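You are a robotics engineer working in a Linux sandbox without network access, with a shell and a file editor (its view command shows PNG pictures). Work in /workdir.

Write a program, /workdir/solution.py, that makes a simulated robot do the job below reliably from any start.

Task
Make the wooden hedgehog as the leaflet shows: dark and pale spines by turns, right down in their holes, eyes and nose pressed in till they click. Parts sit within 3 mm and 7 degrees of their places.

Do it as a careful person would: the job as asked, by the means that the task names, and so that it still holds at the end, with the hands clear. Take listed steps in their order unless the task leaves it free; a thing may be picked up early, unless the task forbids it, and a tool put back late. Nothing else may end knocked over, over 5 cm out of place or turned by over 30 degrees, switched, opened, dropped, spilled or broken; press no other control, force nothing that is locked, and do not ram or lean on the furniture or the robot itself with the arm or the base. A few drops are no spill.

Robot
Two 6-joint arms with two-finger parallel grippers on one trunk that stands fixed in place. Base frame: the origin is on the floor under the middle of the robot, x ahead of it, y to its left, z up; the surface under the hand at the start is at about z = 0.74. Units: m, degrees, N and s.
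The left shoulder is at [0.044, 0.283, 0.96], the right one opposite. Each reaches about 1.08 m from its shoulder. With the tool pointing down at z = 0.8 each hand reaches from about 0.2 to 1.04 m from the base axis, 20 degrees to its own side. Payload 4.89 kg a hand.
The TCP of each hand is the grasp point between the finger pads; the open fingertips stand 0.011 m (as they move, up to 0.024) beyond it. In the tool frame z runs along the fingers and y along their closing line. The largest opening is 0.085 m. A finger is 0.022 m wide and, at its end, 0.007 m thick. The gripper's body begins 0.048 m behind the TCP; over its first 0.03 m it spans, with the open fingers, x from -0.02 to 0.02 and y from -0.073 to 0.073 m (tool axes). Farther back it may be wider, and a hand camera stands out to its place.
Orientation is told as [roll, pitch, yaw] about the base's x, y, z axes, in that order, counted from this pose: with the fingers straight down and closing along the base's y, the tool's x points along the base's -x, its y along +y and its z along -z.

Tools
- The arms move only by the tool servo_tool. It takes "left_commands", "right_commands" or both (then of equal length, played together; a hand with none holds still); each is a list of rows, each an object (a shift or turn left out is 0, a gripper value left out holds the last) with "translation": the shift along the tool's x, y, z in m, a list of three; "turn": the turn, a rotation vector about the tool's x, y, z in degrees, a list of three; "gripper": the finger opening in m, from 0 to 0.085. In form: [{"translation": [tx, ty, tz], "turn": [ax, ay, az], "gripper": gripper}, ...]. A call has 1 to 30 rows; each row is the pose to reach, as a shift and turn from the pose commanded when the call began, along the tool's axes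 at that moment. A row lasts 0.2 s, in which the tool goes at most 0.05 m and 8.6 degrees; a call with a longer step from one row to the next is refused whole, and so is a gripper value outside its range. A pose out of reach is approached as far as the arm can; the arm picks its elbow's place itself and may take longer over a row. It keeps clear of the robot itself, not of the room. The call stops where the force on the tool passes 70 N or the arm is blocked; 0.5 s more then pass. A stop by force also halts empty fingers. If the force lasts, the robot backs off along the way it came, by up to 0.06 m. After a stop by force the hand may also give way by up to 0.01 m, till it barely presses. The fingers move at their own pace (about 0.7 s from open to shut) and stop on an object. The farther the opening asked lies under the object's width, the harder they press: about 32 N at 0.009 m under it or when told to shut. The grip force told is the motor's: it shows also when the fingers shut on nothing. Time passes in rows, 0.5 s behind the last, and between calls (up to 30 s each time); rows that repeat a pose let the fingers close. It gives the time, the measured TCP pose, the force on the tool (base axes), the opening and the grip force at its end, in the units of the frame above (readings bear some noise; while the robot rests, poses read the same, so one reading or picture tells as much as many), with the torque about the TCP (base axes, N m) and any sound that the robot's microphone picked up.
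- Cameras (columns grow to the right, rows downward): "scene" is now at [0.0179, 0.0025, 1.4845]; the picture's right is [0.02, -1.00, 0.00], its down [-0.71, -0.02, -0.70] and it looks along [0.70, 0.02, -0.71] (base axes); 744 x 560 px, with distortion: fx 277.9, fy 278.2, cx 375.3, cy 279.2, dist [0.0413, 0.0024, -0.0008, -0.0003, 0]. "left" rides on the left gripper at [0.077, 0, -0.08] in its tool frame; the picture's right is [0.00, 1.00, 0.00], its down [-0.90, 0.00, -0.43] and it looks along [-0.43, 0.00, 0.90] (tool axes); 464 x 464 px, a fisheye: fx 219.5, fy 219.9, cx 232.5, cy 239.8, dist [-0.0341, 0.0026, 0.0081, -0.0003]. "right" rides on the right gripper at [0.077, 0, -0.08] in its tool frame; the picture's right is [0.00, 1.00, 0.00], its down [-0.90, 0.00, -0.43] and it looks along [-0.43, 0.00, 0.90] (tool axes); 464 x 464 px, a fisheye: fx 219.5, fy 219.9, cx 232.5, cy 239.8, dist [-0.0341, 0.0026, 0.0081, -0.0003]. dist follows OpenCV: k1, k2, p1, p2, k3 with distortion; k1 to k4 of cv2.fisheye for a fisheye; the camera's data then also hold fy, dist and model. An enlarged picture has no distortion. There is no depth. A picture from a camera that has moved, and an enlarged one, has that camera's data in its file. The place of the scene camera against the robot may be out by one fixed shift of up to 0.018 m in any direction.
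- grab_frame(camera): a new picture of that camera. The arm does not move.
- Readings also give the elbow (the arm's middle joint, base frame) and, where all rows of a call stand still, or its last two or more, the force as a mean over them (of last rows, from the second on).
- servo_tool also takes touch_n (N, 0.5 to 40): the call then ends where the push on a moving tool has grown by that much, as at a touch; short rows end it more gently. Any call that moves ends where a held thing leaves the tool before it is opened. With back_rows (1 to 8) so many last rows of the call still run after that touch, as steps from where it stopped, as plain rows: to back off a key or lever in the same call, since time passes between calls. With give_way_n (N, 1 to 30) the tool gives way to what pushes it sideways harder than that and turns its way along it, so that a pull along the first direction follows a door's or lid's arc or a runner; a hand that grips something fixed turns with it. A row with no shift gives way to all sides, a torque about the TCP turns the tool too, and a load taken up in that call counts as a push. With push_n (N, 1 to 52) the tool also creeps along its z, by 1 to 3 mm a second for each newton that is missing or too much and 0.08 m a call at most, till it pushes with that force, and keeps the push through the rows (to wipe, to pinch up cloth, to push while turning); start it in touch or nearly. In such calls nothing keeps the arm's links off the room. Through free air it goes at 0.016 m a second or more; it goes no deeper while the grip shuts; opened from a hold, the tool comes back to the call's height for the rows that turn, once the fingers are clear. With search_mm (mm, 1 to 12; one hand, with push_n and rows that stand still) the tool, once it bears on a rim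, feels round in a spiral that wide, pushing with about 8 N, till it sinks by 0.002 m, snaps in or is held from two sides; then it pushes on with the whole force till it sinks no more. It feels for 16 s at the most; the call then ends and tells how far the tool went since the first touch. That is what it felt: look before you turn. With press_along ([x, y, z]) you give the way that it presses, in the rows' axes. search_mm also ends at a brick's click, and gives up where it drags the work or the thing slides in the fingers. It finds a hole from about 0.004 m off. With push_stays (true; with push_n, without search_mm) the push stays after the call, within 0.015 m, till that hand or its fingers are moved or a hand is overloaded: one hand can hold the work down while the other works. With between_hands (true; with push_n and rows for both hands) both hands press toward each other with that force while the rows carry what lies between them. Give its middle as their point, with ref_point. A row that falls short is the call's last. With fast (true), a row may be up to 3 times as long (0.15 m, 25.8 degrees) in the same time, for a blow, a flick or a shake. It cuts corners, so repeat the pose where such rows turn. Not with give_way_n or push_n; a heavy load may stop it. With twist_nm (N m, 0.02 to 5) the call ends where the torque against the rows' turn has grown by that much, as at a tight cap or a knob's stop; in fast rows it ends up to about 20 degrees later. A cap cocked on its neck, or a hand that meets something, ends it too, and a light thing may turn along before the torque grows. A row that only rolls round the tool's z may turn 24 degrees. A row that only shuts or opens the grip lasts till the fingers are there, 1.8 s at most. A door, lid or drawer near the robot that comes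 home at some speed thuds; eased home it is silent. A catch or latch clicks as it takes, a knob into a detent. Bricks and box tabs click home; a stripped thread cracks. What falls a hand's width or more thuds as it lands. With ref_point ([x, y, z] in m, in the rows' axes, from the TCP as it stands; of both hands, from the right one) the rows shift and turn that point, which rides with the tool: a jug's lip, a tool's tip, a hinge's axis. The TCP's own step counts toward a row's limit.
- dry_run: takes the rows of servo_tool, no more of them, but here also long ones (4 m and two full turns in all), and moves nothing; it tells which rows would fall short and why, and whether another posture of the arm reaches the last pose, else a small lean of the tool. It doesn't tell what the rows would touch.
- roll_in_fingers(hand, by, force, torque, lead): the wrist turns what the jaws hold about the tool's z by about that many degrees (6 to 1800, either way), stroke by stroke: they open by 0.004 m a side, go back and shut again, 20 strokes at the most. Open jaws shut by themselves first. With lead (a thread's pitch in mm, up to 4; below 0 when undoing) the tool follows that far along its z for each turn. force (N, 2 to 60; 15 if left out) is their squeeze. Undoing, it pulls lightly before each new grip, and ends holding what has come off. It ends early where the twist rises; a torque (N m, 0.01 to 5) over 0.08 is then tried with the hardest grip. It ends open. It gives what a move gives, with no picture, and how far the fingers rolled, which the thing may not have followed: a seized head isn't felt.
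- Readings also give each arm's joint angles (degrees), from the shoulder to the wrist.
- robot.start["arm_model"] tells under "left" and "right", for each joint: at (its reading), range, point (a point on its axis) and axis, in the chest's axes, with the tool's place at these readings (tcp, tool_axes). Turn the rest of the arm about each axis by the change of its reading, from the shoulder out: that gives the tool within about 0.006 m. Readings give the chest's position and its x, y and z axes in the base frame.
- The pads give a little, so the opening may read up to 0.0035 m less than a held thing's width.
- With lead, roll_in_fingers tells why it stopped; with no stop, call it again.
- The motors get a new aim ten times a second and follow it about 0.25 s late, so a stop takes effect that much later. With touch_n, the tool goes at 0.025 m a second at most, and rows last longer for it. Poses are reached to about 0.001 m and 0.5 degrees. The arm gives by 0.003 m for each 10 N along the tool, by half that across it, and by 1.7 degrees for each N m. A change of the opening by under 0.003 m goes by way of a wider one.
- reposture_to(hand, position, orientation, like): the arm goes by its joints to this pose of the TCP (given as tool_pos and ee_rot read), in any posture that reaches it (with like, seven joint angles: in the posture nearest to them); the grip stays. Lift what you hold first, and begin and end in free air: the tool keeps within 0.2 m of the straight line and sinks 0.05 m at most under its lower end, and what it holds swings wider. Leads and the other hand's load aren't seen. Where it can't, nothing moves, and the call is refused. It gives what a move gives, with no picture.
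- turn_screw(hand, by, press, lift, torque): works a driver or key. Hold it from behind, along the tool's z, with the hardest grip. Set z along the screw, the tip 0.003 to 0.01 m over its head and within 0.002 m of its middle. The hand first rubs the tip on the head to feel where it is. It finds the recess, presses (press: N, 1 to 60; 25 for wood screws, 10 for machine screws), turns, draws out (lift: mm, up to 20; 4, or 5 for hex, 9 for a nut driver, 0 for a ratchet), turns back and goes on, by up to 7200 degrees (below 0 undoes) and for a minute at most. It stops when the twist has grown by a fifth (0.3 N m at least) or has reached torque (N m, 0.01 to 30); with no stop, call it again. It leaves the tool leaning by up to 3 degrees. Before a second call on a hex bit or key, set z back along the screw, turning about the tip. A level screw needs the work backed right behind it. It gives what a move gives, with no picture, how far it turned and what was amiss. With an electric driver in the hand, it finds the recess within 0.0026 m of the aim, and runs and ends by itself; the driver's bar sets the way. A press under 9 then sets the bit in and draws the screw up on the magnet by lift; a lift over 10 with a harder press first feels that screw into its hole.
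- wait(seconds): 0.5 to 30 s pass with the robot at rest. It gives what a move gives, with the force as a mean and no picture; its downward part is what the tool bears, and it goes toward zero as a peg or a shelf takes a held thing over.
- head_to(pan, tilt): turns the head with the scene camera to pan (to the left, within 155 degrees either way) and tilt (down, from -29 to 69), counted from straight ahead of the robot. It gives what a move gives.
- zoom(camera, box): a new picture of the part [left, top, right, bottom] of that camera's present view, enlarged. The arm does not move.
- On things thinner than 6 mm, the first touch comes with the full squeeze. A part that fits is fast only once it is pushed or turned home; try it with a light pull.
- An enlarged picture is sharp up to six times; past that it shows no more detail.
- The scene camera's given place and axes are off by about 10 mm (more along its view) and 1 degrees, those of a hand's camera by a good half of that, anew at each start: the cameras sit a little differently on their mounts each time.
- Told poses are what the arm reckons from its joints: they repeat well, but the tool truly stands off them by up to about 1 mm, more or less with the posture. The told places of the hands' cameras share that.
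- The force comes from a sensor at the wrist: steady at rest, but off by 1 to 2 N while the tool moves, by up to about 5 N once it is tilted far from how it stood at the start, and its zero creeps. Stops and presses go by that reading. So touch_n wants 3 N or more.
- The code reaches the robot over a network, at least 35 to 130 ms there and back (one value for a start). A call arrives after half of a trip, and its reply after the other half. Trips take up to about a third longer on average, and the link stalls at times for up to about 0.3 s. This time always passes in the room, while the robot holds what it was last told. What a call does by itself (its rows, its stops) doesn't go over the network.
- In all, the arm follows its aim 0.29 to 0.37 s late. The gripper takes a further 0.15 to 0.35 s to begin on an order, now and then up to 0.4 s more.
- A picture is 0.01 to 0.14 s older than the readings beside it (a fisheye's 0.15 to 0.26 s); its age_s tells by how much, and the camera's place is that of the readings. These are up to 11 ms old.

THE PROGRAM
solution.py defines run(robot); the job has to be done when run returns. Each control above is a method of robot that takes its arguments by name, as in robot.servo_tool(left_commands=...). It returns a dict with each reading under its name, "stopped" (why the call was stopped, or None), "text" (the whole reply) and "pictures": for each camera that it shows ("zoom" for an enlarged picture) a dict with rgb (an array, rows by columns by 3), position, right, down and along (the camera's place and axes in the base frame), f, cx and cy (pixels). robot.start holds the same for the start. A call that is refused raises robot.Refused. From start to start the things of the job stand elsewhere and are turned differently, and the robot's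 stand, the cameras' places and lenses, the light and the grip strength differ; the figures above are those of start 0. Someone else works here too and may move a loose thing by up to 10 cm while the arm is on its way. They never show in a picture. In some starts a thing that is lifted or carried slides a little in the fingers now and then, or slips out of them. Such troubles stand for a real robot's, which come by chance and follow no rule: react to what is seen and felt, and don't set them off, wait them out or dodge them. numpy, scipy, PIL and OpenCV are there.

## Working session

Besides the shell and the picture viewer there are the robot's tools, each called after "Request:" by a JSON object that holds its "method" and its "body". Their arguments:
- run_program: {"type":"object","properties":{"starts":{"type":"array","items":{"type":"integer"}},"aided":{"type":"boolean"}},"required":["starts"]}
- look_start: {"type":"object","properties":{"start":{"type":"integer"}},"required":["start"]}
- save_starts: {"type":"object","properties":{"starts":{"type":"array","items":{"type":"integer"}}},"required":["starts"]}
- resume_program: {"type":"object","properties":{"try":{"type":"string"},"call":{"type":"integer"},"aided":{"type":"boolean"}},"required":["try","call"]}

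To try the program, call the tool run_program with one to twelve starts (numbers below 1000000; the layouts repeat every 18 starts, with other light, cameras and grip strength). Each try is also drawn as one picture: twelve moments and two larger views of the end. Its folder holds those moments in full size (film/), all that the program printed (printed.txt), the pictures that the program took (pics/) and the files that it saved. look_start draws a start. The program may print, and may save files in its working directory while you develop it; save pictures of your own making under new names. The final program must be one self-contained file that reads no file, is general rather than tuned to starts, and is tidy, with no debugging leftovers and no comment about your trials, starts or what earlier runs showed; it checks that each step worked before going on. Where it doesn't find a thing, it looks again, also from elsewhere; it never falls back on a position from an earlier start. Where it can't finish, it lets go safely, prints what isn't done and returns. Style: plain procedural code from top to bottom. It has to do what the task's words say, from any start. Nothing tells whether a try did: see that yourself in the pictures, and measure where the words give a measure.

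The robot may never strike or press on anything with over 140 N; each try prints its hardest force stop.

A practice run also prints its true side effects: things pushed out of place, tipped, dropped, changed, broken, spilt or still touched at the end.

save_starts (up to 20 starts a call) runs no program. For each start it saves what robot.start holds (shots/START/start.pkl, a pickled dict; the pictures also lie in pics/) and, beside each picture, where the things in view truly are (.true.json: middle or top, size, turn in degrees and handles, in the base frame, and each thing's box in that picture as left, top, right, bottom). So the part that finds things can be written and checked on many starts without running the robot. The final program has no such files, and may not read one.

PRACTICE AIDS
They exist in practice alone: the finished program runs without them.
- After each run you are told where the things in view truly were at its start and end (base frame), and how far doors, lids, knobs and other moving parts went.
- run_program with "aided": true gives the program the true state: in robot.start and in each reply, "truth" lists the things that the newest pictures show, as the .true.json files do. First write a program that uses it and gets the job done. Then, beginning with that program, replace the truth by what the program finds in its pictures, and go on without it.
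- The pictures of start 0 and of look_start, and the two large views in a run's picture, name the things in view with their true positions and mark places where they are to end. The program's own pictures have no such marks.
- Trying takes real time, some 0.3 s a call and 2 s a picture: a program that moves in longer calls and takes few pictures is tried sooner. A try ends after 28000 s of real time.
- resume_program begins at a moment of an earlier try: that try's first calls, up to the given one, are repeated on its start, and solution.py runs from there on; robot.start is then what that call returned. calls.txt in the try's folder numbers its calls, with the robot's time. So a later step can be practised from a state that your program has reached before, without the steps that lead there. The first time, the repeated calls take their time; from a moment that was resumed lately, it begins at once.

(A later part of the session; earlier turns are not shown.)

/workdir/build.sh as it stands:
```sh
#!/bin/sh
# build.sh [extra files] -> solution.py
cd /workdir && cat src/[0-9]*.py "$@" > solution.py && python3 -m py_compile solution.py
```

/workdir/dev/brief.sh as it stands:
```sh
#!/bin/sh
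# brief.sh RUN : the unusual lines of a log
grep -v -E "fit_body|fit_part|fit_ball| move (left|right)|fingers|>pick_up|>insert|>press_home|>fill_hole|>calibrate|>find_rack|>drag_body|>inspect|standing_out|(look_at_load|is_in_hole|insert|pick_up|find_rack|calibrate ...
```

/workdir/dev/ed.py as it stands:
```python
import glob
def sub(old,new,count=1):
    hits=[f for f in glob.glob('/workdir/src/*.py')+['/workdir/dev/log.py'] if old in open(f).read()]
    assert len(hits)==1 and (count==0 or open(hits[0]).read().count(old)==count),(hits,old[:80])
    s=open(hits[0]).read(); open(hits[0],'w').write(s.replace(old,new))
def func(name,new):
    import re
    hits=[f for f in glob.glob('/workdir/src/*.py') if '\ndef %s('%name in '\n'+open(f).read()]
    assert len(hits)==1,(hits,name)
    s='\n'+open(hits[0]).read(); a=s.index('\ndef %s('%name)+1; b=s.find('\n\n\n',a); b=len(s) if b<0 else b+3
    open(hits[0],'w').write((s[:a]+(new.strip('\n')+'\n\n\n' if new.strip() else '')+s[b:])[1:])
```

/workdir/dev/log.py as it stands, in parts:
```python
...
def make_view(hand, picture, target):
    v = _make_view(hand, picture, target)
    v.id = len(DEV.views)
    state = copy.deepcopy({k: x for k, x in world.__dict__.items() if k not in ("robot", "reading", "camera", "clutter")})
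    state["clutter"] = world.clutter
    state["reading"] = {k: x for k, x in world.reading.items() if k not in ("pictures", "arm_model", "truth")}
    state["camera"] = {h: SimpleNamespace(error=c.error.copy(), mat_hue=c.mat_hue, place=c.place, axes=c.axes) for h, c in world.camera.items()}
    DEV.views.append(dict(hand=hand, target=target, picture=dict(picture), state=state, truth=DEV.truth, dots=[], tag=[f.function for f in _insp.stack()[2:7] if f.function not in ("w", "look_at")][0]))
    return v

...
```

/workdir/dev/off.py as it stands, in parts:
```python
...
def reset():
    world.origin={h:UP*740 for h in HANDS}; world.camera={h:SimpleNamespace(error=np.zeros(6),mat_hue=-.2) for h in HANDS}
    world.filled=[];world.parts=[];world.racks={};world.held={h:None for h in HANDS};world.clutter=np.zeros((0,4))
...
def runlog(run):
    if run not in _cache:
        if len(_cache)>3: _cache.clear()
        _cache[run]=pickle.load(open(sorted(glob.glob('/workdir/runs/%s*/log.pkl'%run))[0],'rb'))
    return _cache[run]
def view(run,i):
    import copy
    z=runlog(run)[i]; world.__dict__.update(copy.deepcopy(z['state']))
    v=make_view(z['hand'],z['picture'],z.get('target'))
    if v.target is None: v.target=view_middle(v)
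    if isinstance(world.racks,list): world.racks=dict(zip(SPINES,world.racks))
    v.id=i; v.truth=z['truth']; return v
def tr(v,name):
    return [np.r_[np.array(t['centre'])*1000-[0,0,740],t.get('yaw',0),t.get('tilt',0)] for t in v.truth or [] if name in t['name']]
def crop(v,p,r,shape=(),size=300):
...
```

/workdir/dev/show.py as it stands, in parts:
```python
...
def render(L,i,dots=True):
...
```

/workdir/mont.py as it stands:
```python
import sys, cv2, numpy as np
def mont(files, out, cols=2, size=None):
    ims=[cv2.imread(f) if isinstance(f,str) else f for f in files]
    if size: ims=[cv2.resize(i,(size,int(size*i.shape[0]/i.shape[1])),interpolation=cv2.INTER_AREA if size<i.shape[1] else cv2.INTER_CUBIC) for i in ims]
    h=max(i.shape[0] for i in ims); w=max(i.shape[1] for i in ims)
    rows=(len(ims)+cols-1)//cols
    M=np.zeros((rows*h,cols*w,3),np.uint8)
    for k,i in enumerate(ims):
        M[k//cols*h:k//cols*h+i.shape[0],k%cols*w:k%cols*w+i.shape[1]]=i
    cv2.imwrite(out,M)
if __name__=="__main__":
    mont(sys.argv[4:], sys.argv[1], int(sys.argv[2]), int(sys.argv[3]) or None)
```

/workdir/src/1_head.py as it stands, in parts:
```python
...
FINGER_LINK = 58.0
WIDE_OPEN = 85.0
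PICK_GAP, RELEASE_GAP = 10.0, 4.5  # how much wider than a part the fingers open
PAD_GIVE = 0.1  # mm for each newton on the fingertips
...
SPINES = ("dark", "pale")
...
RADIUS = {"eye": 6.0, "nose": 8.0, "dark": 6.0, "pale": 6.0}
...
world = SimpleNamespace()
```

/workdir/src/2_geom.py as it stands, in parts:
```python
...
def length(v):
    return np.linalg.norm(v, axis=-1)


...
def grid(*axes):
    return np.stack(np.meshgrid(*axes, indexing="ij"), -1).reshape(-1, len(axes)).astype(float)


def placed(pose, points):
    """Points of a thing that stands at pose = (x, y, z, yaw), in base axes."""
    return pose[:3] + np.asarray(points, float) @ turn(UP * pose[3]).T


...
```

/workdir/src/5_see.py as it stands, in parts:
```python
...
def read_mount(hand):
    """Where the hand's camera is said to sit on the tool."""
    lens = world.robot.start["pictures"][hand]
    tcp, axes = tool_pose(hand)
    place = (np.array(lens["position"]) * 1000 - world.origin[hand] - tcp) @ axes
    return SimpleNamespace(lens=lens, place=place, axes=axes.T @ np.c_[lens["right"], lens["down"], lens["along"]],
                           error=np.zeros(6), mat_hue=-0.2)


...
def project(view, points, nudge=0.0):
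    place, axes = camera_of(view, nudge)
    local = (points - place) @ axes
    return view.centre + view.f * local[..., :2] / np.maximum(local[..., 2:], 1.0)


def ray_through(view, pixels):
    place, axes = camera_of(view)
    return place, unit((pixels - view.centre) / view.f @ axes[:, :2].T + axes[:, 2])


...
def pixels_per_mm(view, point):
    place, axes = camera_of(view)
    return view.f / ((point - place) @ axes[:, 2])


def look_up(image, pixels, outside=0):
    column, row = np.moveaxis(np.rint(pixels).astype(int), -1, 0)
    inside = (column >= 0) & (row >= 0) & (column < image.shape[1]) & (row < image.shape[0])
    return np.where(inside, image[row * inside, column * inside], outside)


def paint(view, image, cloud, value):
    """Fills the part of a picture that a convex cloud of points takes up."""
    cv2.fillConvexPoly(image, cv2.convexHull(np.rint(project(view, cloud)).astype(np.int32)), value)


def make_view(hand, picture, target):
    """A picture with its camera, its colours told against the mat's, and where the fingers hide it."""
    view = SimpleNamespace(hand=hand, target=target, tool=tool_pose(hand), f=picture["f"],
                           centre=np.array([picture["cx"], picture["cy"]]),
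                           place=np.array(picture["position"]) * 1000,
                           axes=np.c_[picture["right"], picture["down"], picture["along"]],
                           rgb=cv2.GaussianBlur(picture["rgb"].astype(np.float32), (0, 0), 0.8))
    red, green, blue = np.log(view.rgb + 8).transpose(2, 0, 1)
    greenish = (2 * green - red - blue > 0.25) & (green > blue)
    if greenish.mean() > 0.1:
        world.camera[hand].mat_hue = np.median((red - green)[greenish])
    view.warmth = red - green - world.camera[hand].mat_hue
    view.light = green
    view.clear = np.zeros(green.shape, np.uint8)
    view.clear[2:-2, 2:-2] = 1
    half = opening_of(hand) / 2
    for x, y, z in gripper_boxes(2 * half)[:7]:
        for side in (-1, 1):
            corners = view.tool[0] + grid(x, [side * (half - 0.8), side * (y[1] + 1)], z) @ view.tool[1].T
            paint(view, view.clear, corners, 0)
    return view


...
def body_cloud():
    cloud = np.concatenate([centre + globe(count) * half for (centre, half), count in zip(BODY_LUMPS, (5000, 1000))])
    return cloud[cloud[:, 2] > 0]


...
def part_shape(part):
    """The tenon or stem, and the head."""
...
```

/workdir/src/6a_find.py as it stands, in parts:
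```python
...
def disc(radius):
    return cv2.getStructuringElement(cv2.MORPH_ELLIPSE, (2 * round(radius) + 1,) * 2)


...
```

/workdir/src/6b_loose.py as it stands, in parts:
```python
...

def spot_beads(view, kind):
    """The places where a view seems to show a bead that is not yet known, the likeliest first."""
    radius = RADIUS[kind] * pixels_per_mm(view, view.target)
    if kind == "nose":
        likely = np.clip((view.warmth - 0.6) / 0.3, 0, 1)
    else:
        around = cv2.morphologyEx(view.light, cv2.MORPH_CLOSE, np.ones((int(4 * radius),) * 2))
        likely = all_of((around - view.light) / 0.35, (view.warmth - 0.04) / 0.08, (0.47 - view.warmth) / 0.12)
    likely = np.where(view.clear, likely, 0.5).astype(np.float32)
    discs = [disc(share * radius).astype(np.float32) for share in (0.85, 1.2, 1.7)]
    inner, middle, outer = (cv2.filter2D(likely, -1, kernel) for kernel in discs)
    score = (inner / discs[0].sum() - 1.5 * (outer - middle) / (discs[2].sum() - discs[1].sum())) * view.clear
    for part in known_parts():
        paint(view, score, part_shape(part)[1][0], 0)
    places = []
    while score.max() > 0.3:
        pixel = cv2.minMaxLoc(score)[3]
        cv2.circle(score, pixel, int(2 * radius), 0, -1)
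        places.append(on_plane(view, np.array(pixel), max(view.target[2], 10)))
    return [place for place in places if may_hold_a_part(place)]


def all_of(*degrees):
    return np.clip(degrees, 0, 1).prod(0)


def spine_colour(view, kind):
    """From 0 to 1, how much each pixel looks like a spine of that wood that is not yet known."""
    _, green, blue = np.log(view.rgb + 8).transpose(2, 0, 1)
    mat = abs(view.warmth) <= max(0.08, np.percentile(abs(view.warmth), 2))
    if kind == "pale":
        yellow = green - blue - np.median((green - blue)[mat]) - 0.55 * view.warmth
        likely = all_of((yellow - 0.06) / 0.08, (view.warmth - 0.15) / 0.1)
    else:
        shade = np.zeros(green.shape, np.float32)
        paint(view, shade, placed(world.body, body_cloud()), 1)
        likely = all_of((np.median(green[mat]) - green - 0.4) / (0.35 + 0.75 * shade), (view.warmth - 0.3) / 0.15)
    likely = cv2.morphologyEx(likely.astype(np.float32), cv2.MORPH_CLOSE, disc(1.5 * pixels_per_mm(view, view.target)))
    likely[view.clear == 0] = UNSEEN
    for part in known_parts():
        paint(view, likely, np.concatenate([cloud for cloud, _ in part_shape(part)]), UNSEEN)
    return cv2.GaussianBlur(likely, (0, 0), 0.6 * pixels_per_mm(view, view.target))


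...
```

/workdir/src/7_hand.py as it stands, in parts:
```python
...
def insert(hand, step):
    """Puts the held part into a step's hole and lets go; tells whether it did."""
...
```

```bash
cd /workdir && for r in 018_start6 018_start13 018_start4; do echo == $r; dev/brief.sh $r 110| head -60; done
```

```text
== 018_start6
  35   feel_crown left -> 0.18
  75   feel_crown right -> -0.45
  86  inspect_bead -> nose[710.7 -131.9 17.0][0.0 0.0]
  94  inspect_bead -> eye[755.6 250.5 14.0][0.0 0.0]
  98  inspect_bead -> eye[675.5 116.6 14.0][0.0 0.0]
 198   plan_drag (.,.,.) -> (left,left,left,left,left,left,left,left)
 225   plan_drag (.,.,.) -> (left,left,left,left,left,left,left,left)
 254   plan_drag (.,.,.) -> (left,left,left,left,left,left,left,left)
 283   plan_drag (.,.,.) -> (left,left,left,left,left,left,left,left)
 312   plan_drag (.,.,.) -> (left,left,left,left,left,left,left,left)
 342   plan_drag (.,.,.) -> (left,left,left,left,left,left,left,left)
 371   plan_drag (.,.,.) -> (left,left,left,left,left,left,left,left)
 401   plan_drag (.,.,.) -> (left,left,left,left,left,left,left,left)
 430   plan_drag (.,.,.) -> (left,left,left,left,left,left,left,left)
 459   plan_drag (.,.,.) -> (left,left,left,left,left,left,left,left)
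 488   plan_drag (.,.,.) -> (left,left,left,left,left,left,left,left)
 514   plan_drag (.,.,.) -> (left,left,left,left,left,left,left,left)
 580   plan_drag (.,.,.) -> (left,left,left,left,left,left,left,left)
 609   plan_drag (.,.,.) -> (left,left,left,left,left,left,left,left)
 638   plan_drag (.,.,.) -> (left,left,left,left,left,left,left,left)
 667   plan_drag (.,.,.) -> (left,left,left,left,left,left,left,left)
 696   plan_drag (.,.,.) -> (left,left,left,left,left,left,left,left)
 725   plan_drag (.,.,.) -> (left,left,left,left,left,left,left,left)
 754   plan_drag (.,.,.) -> (left,left,left,left,left,left,left,left)
 783   plan_drag (.,.,.) -> (left,left,left,left,left,left,left,left)
 813   plan_drag (.,.,.) -> (left,left,left,left,left,left,left,left)
 842   plan_drag (.,.,.) -> (left,left,left,left,left,left,left,left)
 870   plan_drag (.,.,.) -> (left,left,left,left,left,left,left,left)
 900   plan_drag (.,.,.) -> (left,left,left,left,left,left,left,left)
 970   plan_drag (.,.,.) -> (ahead,left,left,left,left,left,left,left)
 994   plan_drag (.,.,.) -> (left,left,left,left,left,left,left,left)
1001   plan_drag (.,.,.) -> (left,left,left,left,left,left,left,left)
1010   plan_drag (.,.,.) -> (left,left,left,left,left,left,left,left)
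1018   plan_drag (.,.,.) -> (left,left,left,left,left,left,left,left)
1026   plan_drag (.,.,.) -> (left,left,left,left,left,left,left,left)
1034   plan_drag (.,.,.) -> (left,left,left,left,left,left,left,left)
1042   plan_drag (.,.,.) -> (left,left,left,left,left,left,left,left)
1050   plan_drag (.,.,.) -> (left,left,left,left,left,left,left,left)
1076   plan_drag (.,.,.) -> (back,back,back,back,left,left,left,left)
1095   plan_drag (.,.,.) -> (left,left,left,left,left,left,left,left)
1423  >check_work
1440  check_work -> None
1445  cams [2.6 -0.0 -2.1 0.4 -0.5 -0.6] [-0.1 3.0 -21.6 -0.1 0.1 0.1] [0.0 0.0 741.2] [0.0 0.0 739.7]
== 018_start13
  24   feel_crown left -> 0.00
  64   feel_crown right -> -0.64
  74  inspect_bead -> nose[698.5 -174.4 17.0][0.0 0.0]
  82  inspect_bead -> eye[657.7 140.7 14.0][0.0 0.0]
  87  inspect_bead -> eye[760.9 218.3 6.0][-0.6 -77.9]
 102   >lay_down left [689.1 58.7 29.5] R[0.0 2.9 -90.0]
 110   lay_down -> None
 121   inspect_bead -> eye[690.6 58.9 6.0][-2.4 -77.7]
 136   >stand_up left eye[729.1 -60.3 14.0][0.0 0.0]
 147   stand_up -> True
 248   plan_drag (.,.,.) -> (left,left,left,left,left,left,left,ahead)
 292   plan_drag (.,.,.) -> (ahead,right,right,right,right,right,right,right)
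 329   plan_drag (.,.,.) -> (ahead,ahead,ahead,ahead,ahead,ahead,ahead,ahead)
 370   plan_drag (.,.,.) -> (right,right,right,right,right,right,right,right)
 423   plan_drag (.,.,.) -> (right,right,right,right,right,right,right,right)
 461   plan_drag (.,.,.) -> (right,right,right,right,back,back,back,back)
 496   plan_drag (.,.,.) -> (back,back,back,back,right,right,back,back)
 524   plan_drag (.,.,.) -> (right,right,back,back,back,left,left,left)
 544   plan_drag (.,.,.) -> (left,back,back,back,left,left,left,left)
 562   plan_drag (.,.,.) -> (back,back,left,left,left,left,left,left)
 602   plan_drag (.,.,.) -> (left,left,left,left,left,left)
 999  >check_work
1018  check_work -> None
1022  cams [0.4 2.9 7.9 0.0 -0.4 -0.4] [3.2 -0.1 8.1 -0.1 0.1 0.2] [0.0 0.0 740.7] [0.0 0.0 740.1]
== 018_start4
  36   feel_crown left -> 0.00
  80   feel_crown right -> -0.08
  90  inspect_bead -> nose[648.0 -138.5 17.0][0.0 0.0]
  97  inspect_bead -> eye[613.4 242.2 14.0][0.0 0.0]
 102  inspect_bead -> eye[647.0 147.1 14.0][0.0 0.0]
 196   plan_drag (.,.,.) -> (right,back,back,back,back,back,right,right)
 210   plan_drag (.,.,.) -> (back,back,back,back,back,right,right)
 227   plan_drag (.,.,.) -> (back,right,right)
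 636  >check_work
 654  check_work -> None
 659  cams [-6.0 5.3 2.4 -0.4 0.0 0.3] [-3.6 0.4 5.2 -0.1 0.7 0.6] [0.0 0.0 740.4] [0.0 0.0 740.8]
```

```bash
cd /workdir && cat dev/show.py && grep -n -E "inspect_bead|fit_ball" runs/018_start12/log.txt | head -42 | cut -c1-150
```

```text
# show.py RUN SLICE COLS SIZE : montage of logged views with the fitted outlines
import sys,pickle,glob,cv2,numpy as np
sys.path.insert(0,'/workdir')
from mont import mont
def render(L,i,dots=True):
    z=L[i]; im=z['picture']['rgb'][:,:,::-1].copy()
    D=z['dots']; keep=[]
    for d in sorted(D,key=lambda d:-d[1]):
        if all(np.linalg.norm(d[2]-k[2])>5 for k in keep): keep.append(d)
    if dots:
      for d in keep:
        for u in d[0]:
            if abs(u).max()<2000: cv2.circle(im,tuple(int(v*16) for v in u),6,(0,255,255),-1,cv2.LINE_AA,4)
    cv2.putText(im,'%d %s'%(i,z['tag']),(4,20),0,.7,(255,255,255),2)
    return im
if __name__=='__main__':
    ims=[]
    for r in sys.argv[1].split(','):
      for d in sorted(glob.glob('/workdir/runs/%s*'%r)):
        L=pickle.load(open(d+'/log.pkl','rb'))
        a=sys.argv[2]
        idx=[i for i,z in enumerate(L) if z['tag'] in a.split(',')] if a[0].isalpha() else eval('list(range(len(L)))[%s]'%a) if ':' in a else eval('[%s]'%a)
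        ims+=[render(L,i,len(sys.argv)<6) for i in idx]
    mont(ims,'/tmp/m.png',int(sys.argv[3]),int(sys.argv[4]))
39:  81  >inspect_bead right nose [716.2 -86.6 10.0]
40:  86   fit_ball (v15,v16) (nose[716.0 -85.6 17.4][0.0 0.0],0.94) by [0.4 0.0 0.2] ERR [-0.0 -0.6 0.9] tilt 0/0
41:  86  inspect_bead -> nose[716.0 -85.6 17.0][0.0 0.0]
42:  86  >inspect_bead left eye [645.8 171.0 10.0]
43:  95   fit_ball (v17,v18) (eye[646.3 172.9 13.5][0.0 0.0],0.73) by [-0.3 -0.2 -2.0] ERR [0.3 0.9 -0.5] tilt 0/0
44:  95  inspect_bead -> eye[646.3 172.9 14.0][0.0 0.0]
45:  95  >inspect_bead right eye [682.5 -153.4 10.0]
46: 102  inspect_bead -> None
47: 102  >inspect_bead left eye [695.5 195.3 10.0]
48: 113   fit_ball (v20,v21) (eye[705.9 211.7 37.7][0.0 0.0],0.04) by [-0.7 -0.6 0.3] ERR [59.9 39.7 23.7] tilt 0/0
49: 113  inspect_bead -> None
50: 113  >inspect_bead right eye [843.5 -150.6 10.0]
51: 120  inspect_bead -> None
52: 120  >inspect_bead left eye [676.1 130.6 10.0]
53: 131   fit_ball (v23,v24) (eye[677.2 138.9 0.9][0.0 0.0],0.29) by [-1.6 2.5 -0.8] ERR [31.2 -33.1 -13.1] tilt 0/0
54: 131  inspect_bead -> None
55: 131  >inspect_bead left eye [837.0 130.8 10.0]
56: 142  inspect_bead -> None
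57: 142  >inspect_bead left eye [981.0 230.1 10.0]
58: 146  inspect_bead -> None
63: 151   >inspect_bead left eye [727.5 132.0 10.0]
64: 159   inspect_bead -> None
65: 159   >inspect_bead left eye [713.7 131.6 10.0]
66: 165    fit_ball (v33,v34) (eye[715.1 145.4 13.7][0.0 0.0],0.00) by [0.0 0.0 0.0] ERR [69.1 -26.6 -0.3] tilt 0/0
67: 165   inspect_bead -> None
68: 165   >inspect_bead left eye [754.2 132.6 10.0]
69: 176   inspect_bead -> None
70: 184   >inspect_bead right eye [839.7 -151.8 10.0]
71: 191   inspect_bead -> None
72: 191   >inspect_bead left eye [838.6 131.0 10.0]
73: 204   inspect_bead -> None
74: 204   >inspect_bead left eye [825.6 131.0 10.0]
75: 212   inspect_bead -> None
76: 220   >inspect_bead left eye [678.5 130.3 10.0]
77: 233   inspect_bead -> None
78: 233   >inspect_bead left eye [788.4 131.2 10.0]
79: 241    fit_ball (v47,v48) (eye[776.9 151.2 54.6][0.0 0.0],0.03) by [1.2 -0.5 -1.3] ERR [130.9 -20.8 40.6] tilt 0/0
80: 241   inspect_bead -> None
81: 241   >inspect_bead left eye [757.1 131.0 10.0]
82: 246   inspect_bead -> None
83: 250   >inspect_bead left eye [693.3 195.7 10.0]
84: 257   inspect_bead -> None
```

```bash
cd /workdir && awk '$1>=198 && $1<=232' runs/018_start6/log.txt | cut -c1-190; echo; grep fit_body runs/018_start4/log.txt | awk '$1>75 && $1<240' | cut -c1-120 | awk 'NR%2==0'
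```

```text
 198  press_home -> True
 198  >fill_hole 3
 198   plan_drag (.,.,.) -> (left,left,left,left,left,left,left,left)
 198   >drag_body (left,left,left,left,left,left,left,left) (.,.,.)
 221    fit_body (v40) -> ([787.7 -18.2 0.5 35.0],0.48) [790.0 -19.0 30.0 34.0 0.0]
 221   drag_body -> True
 225    fit_body (v41) -> ([788.5 -19.4 -0.3 35.1],0.98) [790.0 -19.0 30.0 34.0 0.0]
 225    fit_body (v41) -> ([788.5 -19.4 -0.3 35.1],0.99) [790.0 -19.0 30.0 34.0 0.0]
 225   find_body right -> True
 225   plan_drag (.,.,.) -> (left,left,left,left,left,left,left,left)
 225   >drag_body (left,left,left,left,left,left,left,left) (.,.,.)

 116    fit_body (v24) -> ([738.8 -85.1 0.0 172.7],0.99) [739.0 -85.0 30.0 173.0 0.0]
 122    fit_body (v27) -> ([738.6 -85.0 0.5 172.7],0.92) [739.0 -85.0 30.0 173.0 0.0]
 145    fit_body (v30) -> ([738.7 -84.8 0.0 172.6],0.98) [739.0 -85.0 30.0 173.0 0.0]
 152    fit_body (v33) -> ([738.7 -84.8 0.4 172.6],0.91) [739.0 -85.0 30.0 173.0 0.0]
 180    fit_body (v36) -> ([739.7 -86.1 0.3 172.6],0.98) [739.0 -85.0 30.0 173.0 0.0]
 187    fit_body (v39) -> ([740.4 -85.8 0.0 172.5],0.67) [739.0 -85.0 30.0 173.0 0.0]
 200    fit_body (v41) -> ([739.9 -86.0 0.7 172.7],0.96) [739.0 -85.0 30.0 173.0 0.0]
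 210    fit_body (v42) -> ([738.8 -91.8 -0.2 163.4],0.97) [737.0 -91.0 30.0 164.0 0.0]
 227    fit_body (v44) -> ([693.0 -77.0 -0.3 162.1],0.99) [692.0 -77.0 30.0 162.0 0.0]
 231    fit_body (v45) -> ([692.9 -77.1 0.7 162.1],0.96) [692.0 -77.0 30.0 162.0 0.0]
```

```bash
cd /workdir && grep -B2 "eye\[791.1" runs/018_start12/log.txt | head -4 | cut -c1-150; cat > /tmp/c.py <<'EOF'
import sys; sys.path.insert(0,'/workdir/dev')
from show import *
ims=[]
for r,idx in (('018_start12',[6,55,56,57]),('018_start6',[40,41]),('018_start4',[39])):
    L=pickle.load(open('/workdir/runs/%s/log.pkl'%r,'rb')); ims+=[render(L,i) for i in idx]
    print(L[30]['state']['mat_from'],L[30]['state']['mat_to'])
mont(ims,'/tmp/m.png',4,440)
EOF
python3 /tmp/c.py
```

```text
 266   inspect_bead -> None
 266   >inspect_bead left eye [793.4 200.3 10.0]
 272    fit_ball (v55,v56) (eye[791.1 198.2 13.5][0.0 0.0],0.60) by [-2.2 -0.8 2.4] ERR [145.1 26.2 -0.5] tilt 0/0
 272   inspect_bead -> eye[791.1 198.2 14.0][0.0 0.0]
[ 604 -500] [1096  280]
[ 652 -512] [1096  276]
[ 604 -492] [1096  276]
```

View /tmp/m.png

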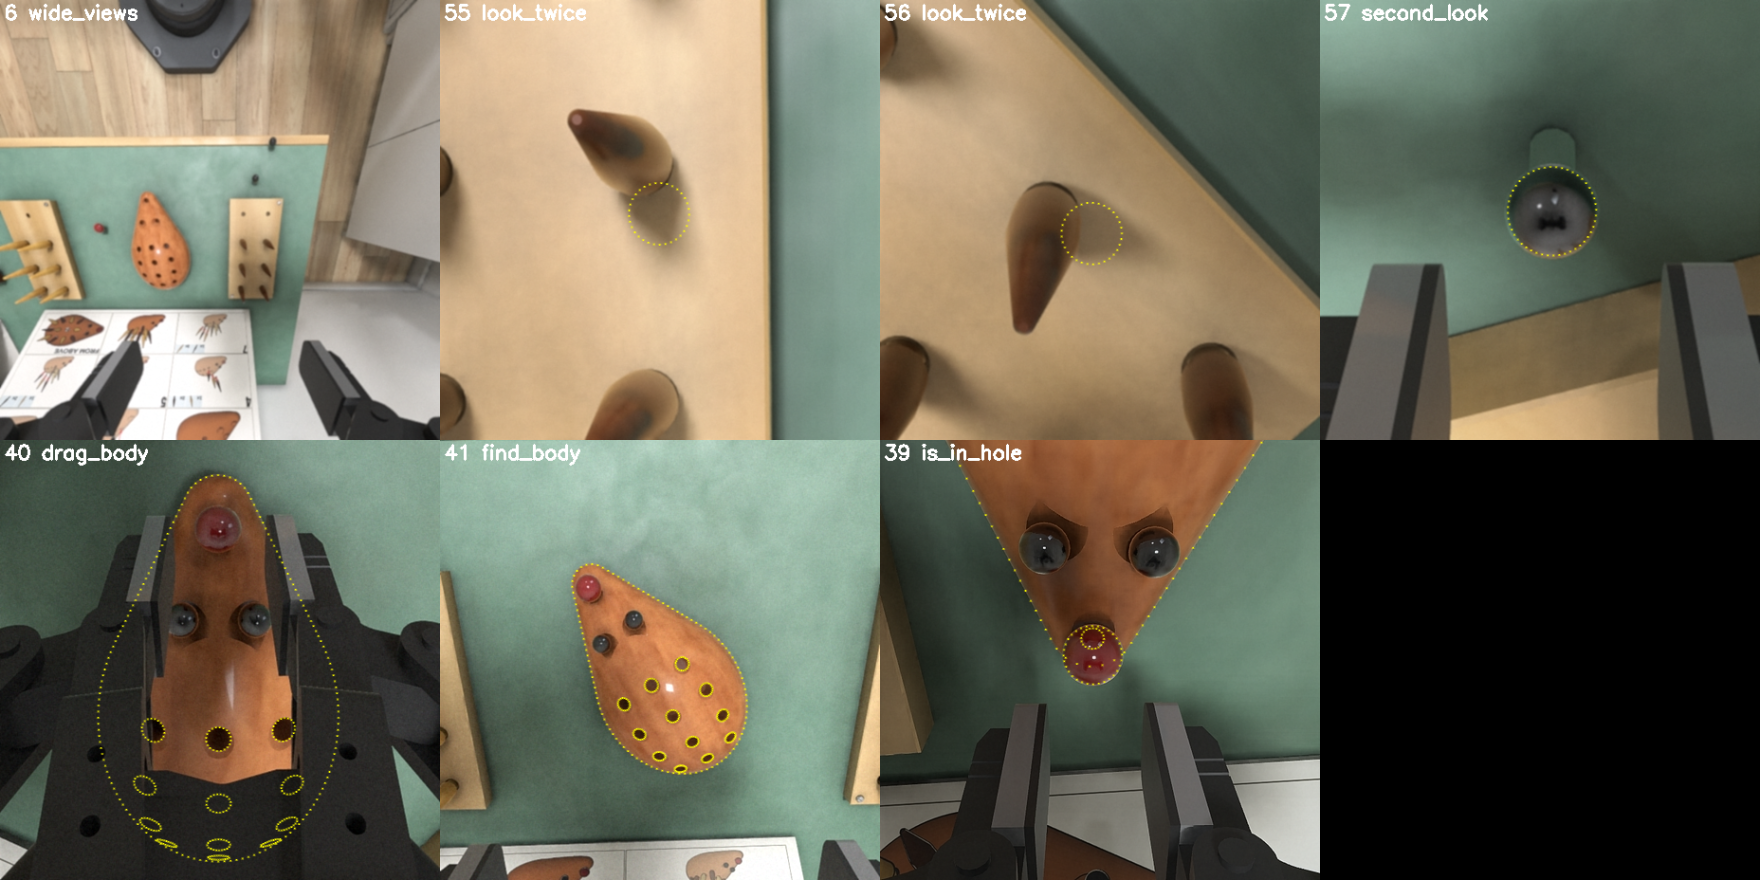

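```bash
cd /workdir && ./build.sh dev/log.py && cat > /tmp/d.py <<'EOF'
exec(open('/workdir/dev/off.py').read())
v=view('018_start6',40); t,R=v.tool
k=v.clear.shape[0]/440
for px in ((218,764-440),(160,768-440)):
    p,d=ray_through(v,np.array(px)*k); p=(p-t)@R; d=d@R
    print('palm edge',[ (p+d*(x-p[0])/d[0]).round(1) for x in (20,0,-20)])
for run in sorted(os.path.basename(os.path.dirname(f)) for f in glob.glob('/workdir/runs/*/log.pkl')):
    if run<'009': continue
    L=runlog(run)
    st=next((z['state'] for z in L if 'foreign' in z['state']),None)
    if st is None: continue
    for i,z in enumerate(L):
        if z['tag']=='wide_views' and z['hand']=='left' and 'left' in z['state']['calibrated']:
            v=view(run,i)
            for k in ('foreign','mat_from','mat_to','racks','body'): setattr(world,k,st[k])
            if isinstance(world.racks,list): world.racks=dict(zip(SPINES,world.racks))
            world.parts=[p for p in st['parts'] if p.kind in SPINES]
            T=tr(v,'eye')
            print(run,i,len(T),[int(min([length(t[:2]-p[:2]) for t in T]+[999])) for p in spot_beads(v,'eye')])
EOF
python3 /tmp/d.py
```

```text
palm edge [array([ 20. ,   0.6, -54.1]), array([  0. ,   0.6, -40.9]), array([-20. ,   0.6, -27.8])]
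palm edge [array([ 20. ,  -6.7, -54.6]), array([  0. ,  -9.1, -41.6]), array([-20. , -11.4, -28.6])]Traceback (most recent call last):
  File "/tmp/d.py", line 10, in <module>
    st=next((z['state'] for z in L if 'foreign' in z['state']),None)
  File "/tmp/d.py", line 10, in <genexpr>
    st=next((z['state'] for z in L if 'foreign' in z['state']),None)
                                                   ~^^^^^^^^^
KeyError: 'state'
```

```bash
cd /workdir && sed -i "s/if 'foreign' in z\['state'\]/if 'foreign' in z.get('state',{})/" /tmp/d.py && python3 /tmp/d.py
```

```text
palm edge [array([ 20. ,   0.6, -54.1]), array([  0. ,   0.6, -40.9]), array([-20. ,   0.6, -27.8])]
palm edge [array([ 20. ,  -6.7, -54.6]), array([  0. ,  -9.1, -41.6]), array([-20. , -11.4, -28.6])]
011_start12 6 2 [0, 327, 55, 52, 4, 377, 196, 608, 456, 207, 497, 353]
011_start4 6 2 [3, 1, 69, 47, 299, 353, 203, 611, 429, 215, 344, 204, 329, 323, 334]
015_start12 6 2 [0, 328, 54, 533, 53, 379, 3, 610, 458, 197, 207, 369, 379]
015_start13 6 2 [0, 5, 350, 415, 78, 99, 428, 70, 315]
015_start8 6 2 [1, 382, 6, 435, 76, 443, 421]
016_start0 6 2 [1, 0, 58, 89, 423, 361, 584, 562, 497, 165, 377]
016_start14 6 2 [0, 0, 57, 58, 314, 473, 369, 448, 154, 361, 365]
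016_start17 6 2 [1, 2, 357, 308, 464, 55, 439, 387, 40, 435, 411, 177, 349, 333, 343, 395, 19, 326, 320, 311, 341, 315]
016_start7 6 2 [3, 0, 350, 391, 512, 577, 35, 353, 592, 351, 374]
017_start14 6 2 [1, 1, 56, 59, 314, 370, 155, 448, 361, 346]
018_start12 6 2 [0, 327, 54, 378, 52, 537, 3, 459, 372, 363, 348, 357, 352, 196, 343, 339, 331, 333, 337, 328, 378]
018_start13 6 2 [0, 6, 413, 348, 78, 99, 69, 398, 370, 428, 490]
018_start4 6 2 [3, 0, 47, 69, 354, 300, 470, 117, 342, 351, 327, 337, 319, 429, 331, 205, 323, 301, 308]
018_start6 6 2 [0, 2, 346, 276, 452, 55, 325, 75, 337, 317, 282, 303, 310, 294, 278, 287, 81, 251]
```

```bash
cd /workdir && cat > /tmp/d.py <<'EOF'
exec(open('/workdir/dev/off.py').read())
good,bad=[],[]
for run in ('011_start12','015_start13','015_start8','016_start17','018_start12','018_start4','018_start6'):
    L=runlog(run)
    st=next((z['state'] for z in L if 'foreign' in z.get('state',{})),None)
    v=view(run,6)
    for k in ('foreign','mat_from','mat_to','racks','body'): setattr(world,k,st[k])
    if isinstance(world.racks,list): world.racks=dict(zip(SPINES,world.racks))
    world.parts=[p for p in st['parts'] if p.kind in SPINES]
    T=tr(v,'eye'); nb=0
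    r,g,b=np.log(v.rgb+8).transpose(2,0,1); mat=abs(v.warmth)<.08
    for p in spot_beads(v,'eye'):
        ok=min(length(t[:2]-p[:2]) for t in T)<8
        if not ok:
            nb+=1
            if nb>4: continue
        c=np.rint(project(v,p)).astype(int); s=np.s_[c[1]-3:c[1]+4,c[0]-3:c[0]+4]
        im=crop(v,p,25,size=130)
        cv2.putText(im,'%.2f %.2f %.2f'%(np.median(v.warmth[s]),np.median((g-b)[s])-np.median((g-b)[mat]),np.median(g[s])-np.median(g[mat])),(1,12),0,.4,(255,255,255),1)
        (good if ok else bad).append(im)
mont(good+bad,'/tmp/m.png',14,130)
EOF
python3 /tmp/d.py
```

```text
(no output)
```

View /tmp/m.png

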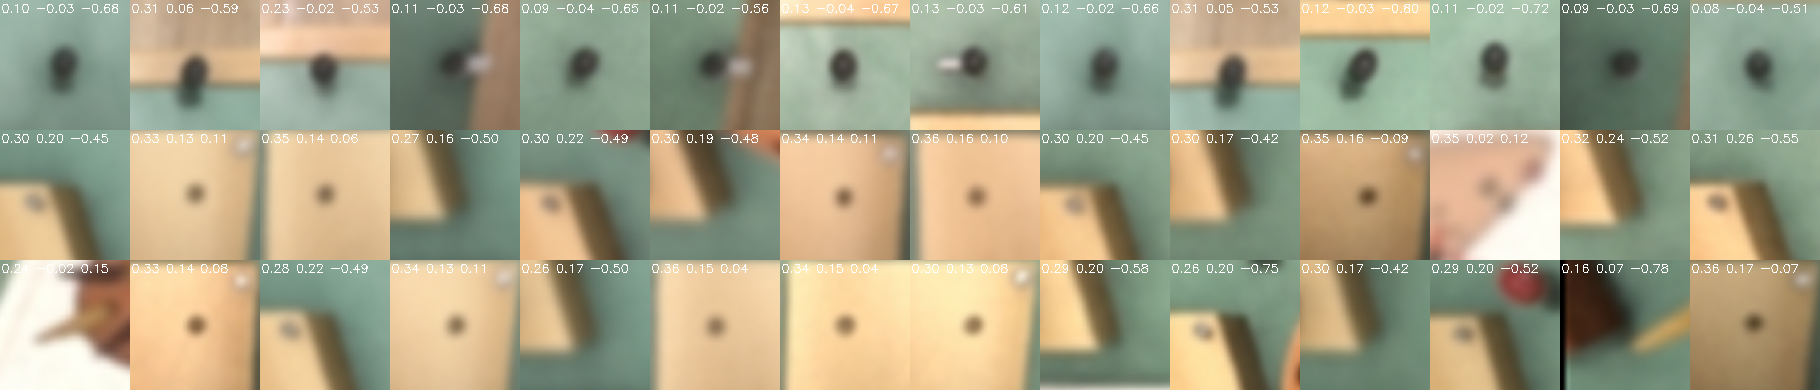

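```bash
cd /workdir && cat > /tmp/e.py <<'EOF'
exec(open('/workdir/dev/ed.py').read())
sub('error=np.zeros(6), mat_hue=-0.2)','error=np.zeros(6), mat_colour=np.log([118, 144, 126]))')
sub('''    red, green, blue = np.log(view.rgb + 8).transpose(2, 0, 1)
    greenish = (2 * green - red - blue > 0.25) & (green > blue)
    if greenish.mean() > 0.1:
        world.camera[hand].mat_hue = np.median((red - green)[greenish])
    view.warmth = red - green - world.camera[hand].mat_hue
    view.light = green
    view.clear = np.zeros(green.shape, np.uint8)
''','''    colours = np.log(view.rgb + 8)
    greenish = (colours @ [-1, 2, -1] > 0.25) & (colours @ [0, 1, -1] > 0)
    if greenish.mean() > 0.1:
        world.camera[hand].mat_colour = np.median(colours[greenish], axis=0)
    red, green, blue = (colours - world.camera[hand].mat_colour).astype(np.float32).transpose(2, 0, 1).copy()
    view.warmth, view.yellow, view.light = red - green, green - blue, green
    view.clear = np.zeros(green.shape, np.uint8)
''')
sub('''            paint(view, view.clear, corners, 0)
''','''            paint(view, view.clear, corners, 0)
    paint(view, view.clear, view.tool[0] + grid(*PALM) @ view.tool[1].T, 0)
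''')
sub('WIDE_OPEN = 85.0\n','PALM = [(-20, 20), (-45, 45), (-75, -53)]\nWIDE_OPEN = 85.0\n')
sub('mat_hue=c.mat_hue','mat_colour=c.mat_colour')
sub('''        likely = all_of((around - view.light) / 0.35, (view.warmth - 0.04) / 0.08, (0.47 - view.warmth) / 0.12)
''','''        likely = all_of((around - view.light) / 0.35, -view.light / 0.3, (view.warmth - 0.04) / 0.08,
                        (0.5 - view.warmth) / 0.12, (0.19 - view.yellow) / 0.1)
''')
sub('''    _, green, blue = np.log(view.rgb + 8).transpose(2, 0, 1)
    mat = abs(view.warmth) <= max(0.08, np.percentile(abs(view.warmth), 2))
    if kind == "pale":
        yellow = green - blue - np.median((green - blue)[mat]) - 0.55 * view.warmth
        likely = all_of((yellow - 0.06) / 0.08, (view.warmth - 0.15) / 0.1)
    else:
        shade = np.zeros(green.shape, np.float32)
        paint(view, shade, placed(world.body, body_cloud()), 1)
        likely = all_of((np.median(green[mat]) - green - 0.4) / (0.35 + 0.75 * shade), (view.warmth - 0.3) / 0.15)
''','''    if kind == "pale":
        likely = all_of((view.yellow - 0.55 * view.warmth - 0.06) / 0.08, (view.warmth - 0.15) / 0.1)
    else:
        on_body = np.zeros(view.light.shape, np.float32)
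        paint(view, on_body, placed(world.body, body_cloud()), 1)
        likely = all_of((-view.light - 0.4) / (0.35 + 0.75 * on_body), (view.warmth - 0.3) / 0.15)
''')
sub('''def spot_beads(view, kind):
    """The places where a view seems to show a bead that is not yet known, the likeliest first."""
''','''def bead_score(view, kind):
    """From 0 to 1, how much each pixel looks like the middle of such a bead that is not yet known."""
''')
sub('''        paint(view, score, part_shape(part)[1][0], 0)
    places = []
    while score.max() > 0.3:
        pixel = cv2.minMaxLoc(score)[3]
        cv2.circle(score, pixel, int(2 * radius), 0, -1)
''','''        paint(view, score, part_shape(part)[1][0], 0)
    return score


def spot_beads(view, kind):
    """The places where a view seems to show a bead that is not yet known, the likeliest first."""
    score = bead_score(view, kind)
    places = []
    while score.max() > 0.25:
        pixel = cv2.minMaxLoc(score)[3]
        cv2.circle(score, pixel, int(2 * RADIUS[kind] * pixels_per_mm(view, view.target)), 0, -1)
''')
s=open('/workdir/dev/off.py').read()
s=s.replace("mat_hue=-.2","mat_colour=np.log([118,144,126])").replace("    v=make_view(z['hand'],z['picture'],","    for c in world.camera.values(): c.__dict__.setdefault('mat_colour',np.log([118,144,126]))\n    v=make_view(z['hand'],z['picture'],").replace("len(_cache)>3","len(_cache)>1")
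open('/workdir/dev/off.py','w').write(s)
EOF
python3 /tmp/e.py; cat > /tmp/d.py <<'EOF'
exec(open('/workdir/dev/off.py').read())
for run in ('011_start12','015_start13','015_start8','016_start17','016_start0','016_start7','018_start12','018_start4','018_start6','018_start13'):
    L=runlog(run)
    st=next((z['state'] for z in L if 'foreign' in z.get('state',{})),None)
    o={'eye':[[],[]],'nose':[[],[]]}
    for i,z in enumerate(L):
        if z['tag'] not in ('wide_views','search_views','look_twice') or z['hand'] not in z['state']['calibrated'] or z['state']['filled'] and run[:3]=='018': continue
        v=view(run,i)
        if 'foreign' not in z['state']:
            for k in ('foreign','mat_from','mat_to','racks','body','parts'): setattr(world,k,st[k])
        if isinstance(world.racks,list): world.racks=dict(zip(SPINES,world.racks))
        world.parts=[p for p in world.parts if p.kind in SPINES]
        for kind in o:
            sc=bead_score(v,kind); T=[t[:3] for t in tr(v,kind)]; r=9*pixels_per_mm(v,v.target)
            big=cv2.dilate(sc,disc(r))
            for t in T:
                if look_up(cv2.erode(v.clear,disc(r)),project(v,t)): o[kind][0].append('%.1f'%look_up(big,project(v,t)))
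            for p in spot_beads(v,kind):
                if min([length(project(v,t)-project(v,p)) for t in T]+[999])>1.5*r: o[kind][1].append((float(look_up(sc,project(v,p))),i))
    for k in o: print(run,k,' '.join(sorted(o[k][0])),'| false',len(o[k][1]),' '.join('%.1f@%d'%x for x in sorted(o[k][1])[::-1][:6]))
EOF
python3 /tmp/d.py
```

```text
011_start12 eye 0.7 0.7 0.9 | false 16 0.4@13 0.4@13 0.4@6 0.4@13 0.4@13 0.3@13
011_start12 nose 0.6 0.8 | false 1 0.3@13
015_start13 eye 0.6 0.6 0.7 0.8 | false 25 0.5@6 0.5@13 0.5@6 0.5@6 0.4@13 0.4@13
015_start13 nose 0.7 0.8 | false 0 
015_start8 eye 0.5 0.8 | false 14 0.5@13 0.5@13 0.4@13 0.4@13 0.3@13 0.3@13
015_start8 nose 0.8 0.9 | false 0 
016_start17 eye 0.8 0.8 0.8 0.8 0.8 0.9 0.9 1.0 | false 43 0.6@13 0.5@58 0.5@13 0.5@63 0.4@60 0.4@13
016_start17 nose 0.7 0.9 0.9 | false 7 0.4@60 0.4@62 0.4@60 0.3@60 0.3@62 0.3@60
016_start0 eye 0.7 0.9 0.9 0.9 1.0 1.0 | false 47 0.5@13 0.4@57 0.4@13 0.4@64 0.4@60 0.4@60
016_start0 nose 0.9 0.9 0.9 0.9 | false 14 0.6@60 0.4@60 0.4@6 0.4@6 0.4@62 0.4@62
016_start7 eye 0.6 0.7 0.8 0.9 0.9 0.9 1.0 | false 57 0.6@69 0.5@73 0.5@66 0.5@69 0.5@73 0.4@69
016_start7 nose 0.7 0.7 0.8 0.9 0.9 | false 4 0.3@13 0.3@68 0.3@71 0.3@13
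018_start12 eye 0.7 0.7 0.7 0.8 0.9 0.9 | false 18 0.5@13 0.4@13 0.4@13 0.3@6 0.3@27 0.3@13
018_start12 nose 0.6 0.7 0.8 0.9 0.9 0.9 0.9 | false 6 0.4@50 0.3@50 0.3@37 0.3@37 0.3@37 0.3@13
018_start4 eye 0.6 0.8 0.8 0.8 0.9 0.9 0.9 | false 17 0.4@15 0.4@6 0.4@6 0.4@15 0.3@15 0.3@15
018_start4 nose 0.6 0.7 0.9 1.0 | false 8 0.3@15 0.3@15 0.3@6 0.3@6 0.3@15 0.3@15
018_start6 eye 0.6 0.7 0.9 0.9 0.9 0.9 0.9 0.9 | false 19 0.5@13 0.5@13 0.4@13 0.4@13 0.4@13 0.4@13
018_start6 nose 0.5 0.7 0.7 1.0 | false 0 
018_start13 eye 0.6 0.6 0.8 0.8 0.8 0.8 0.8 0.8 0.9 0.9 0.9 0.9 | false 24 0.5@6 0.5@6 0.4@6 0.4@13 0.4@13 0.4@13
018_start13 nose 0.4 0.7 0.7 1.0 | false 0 
```

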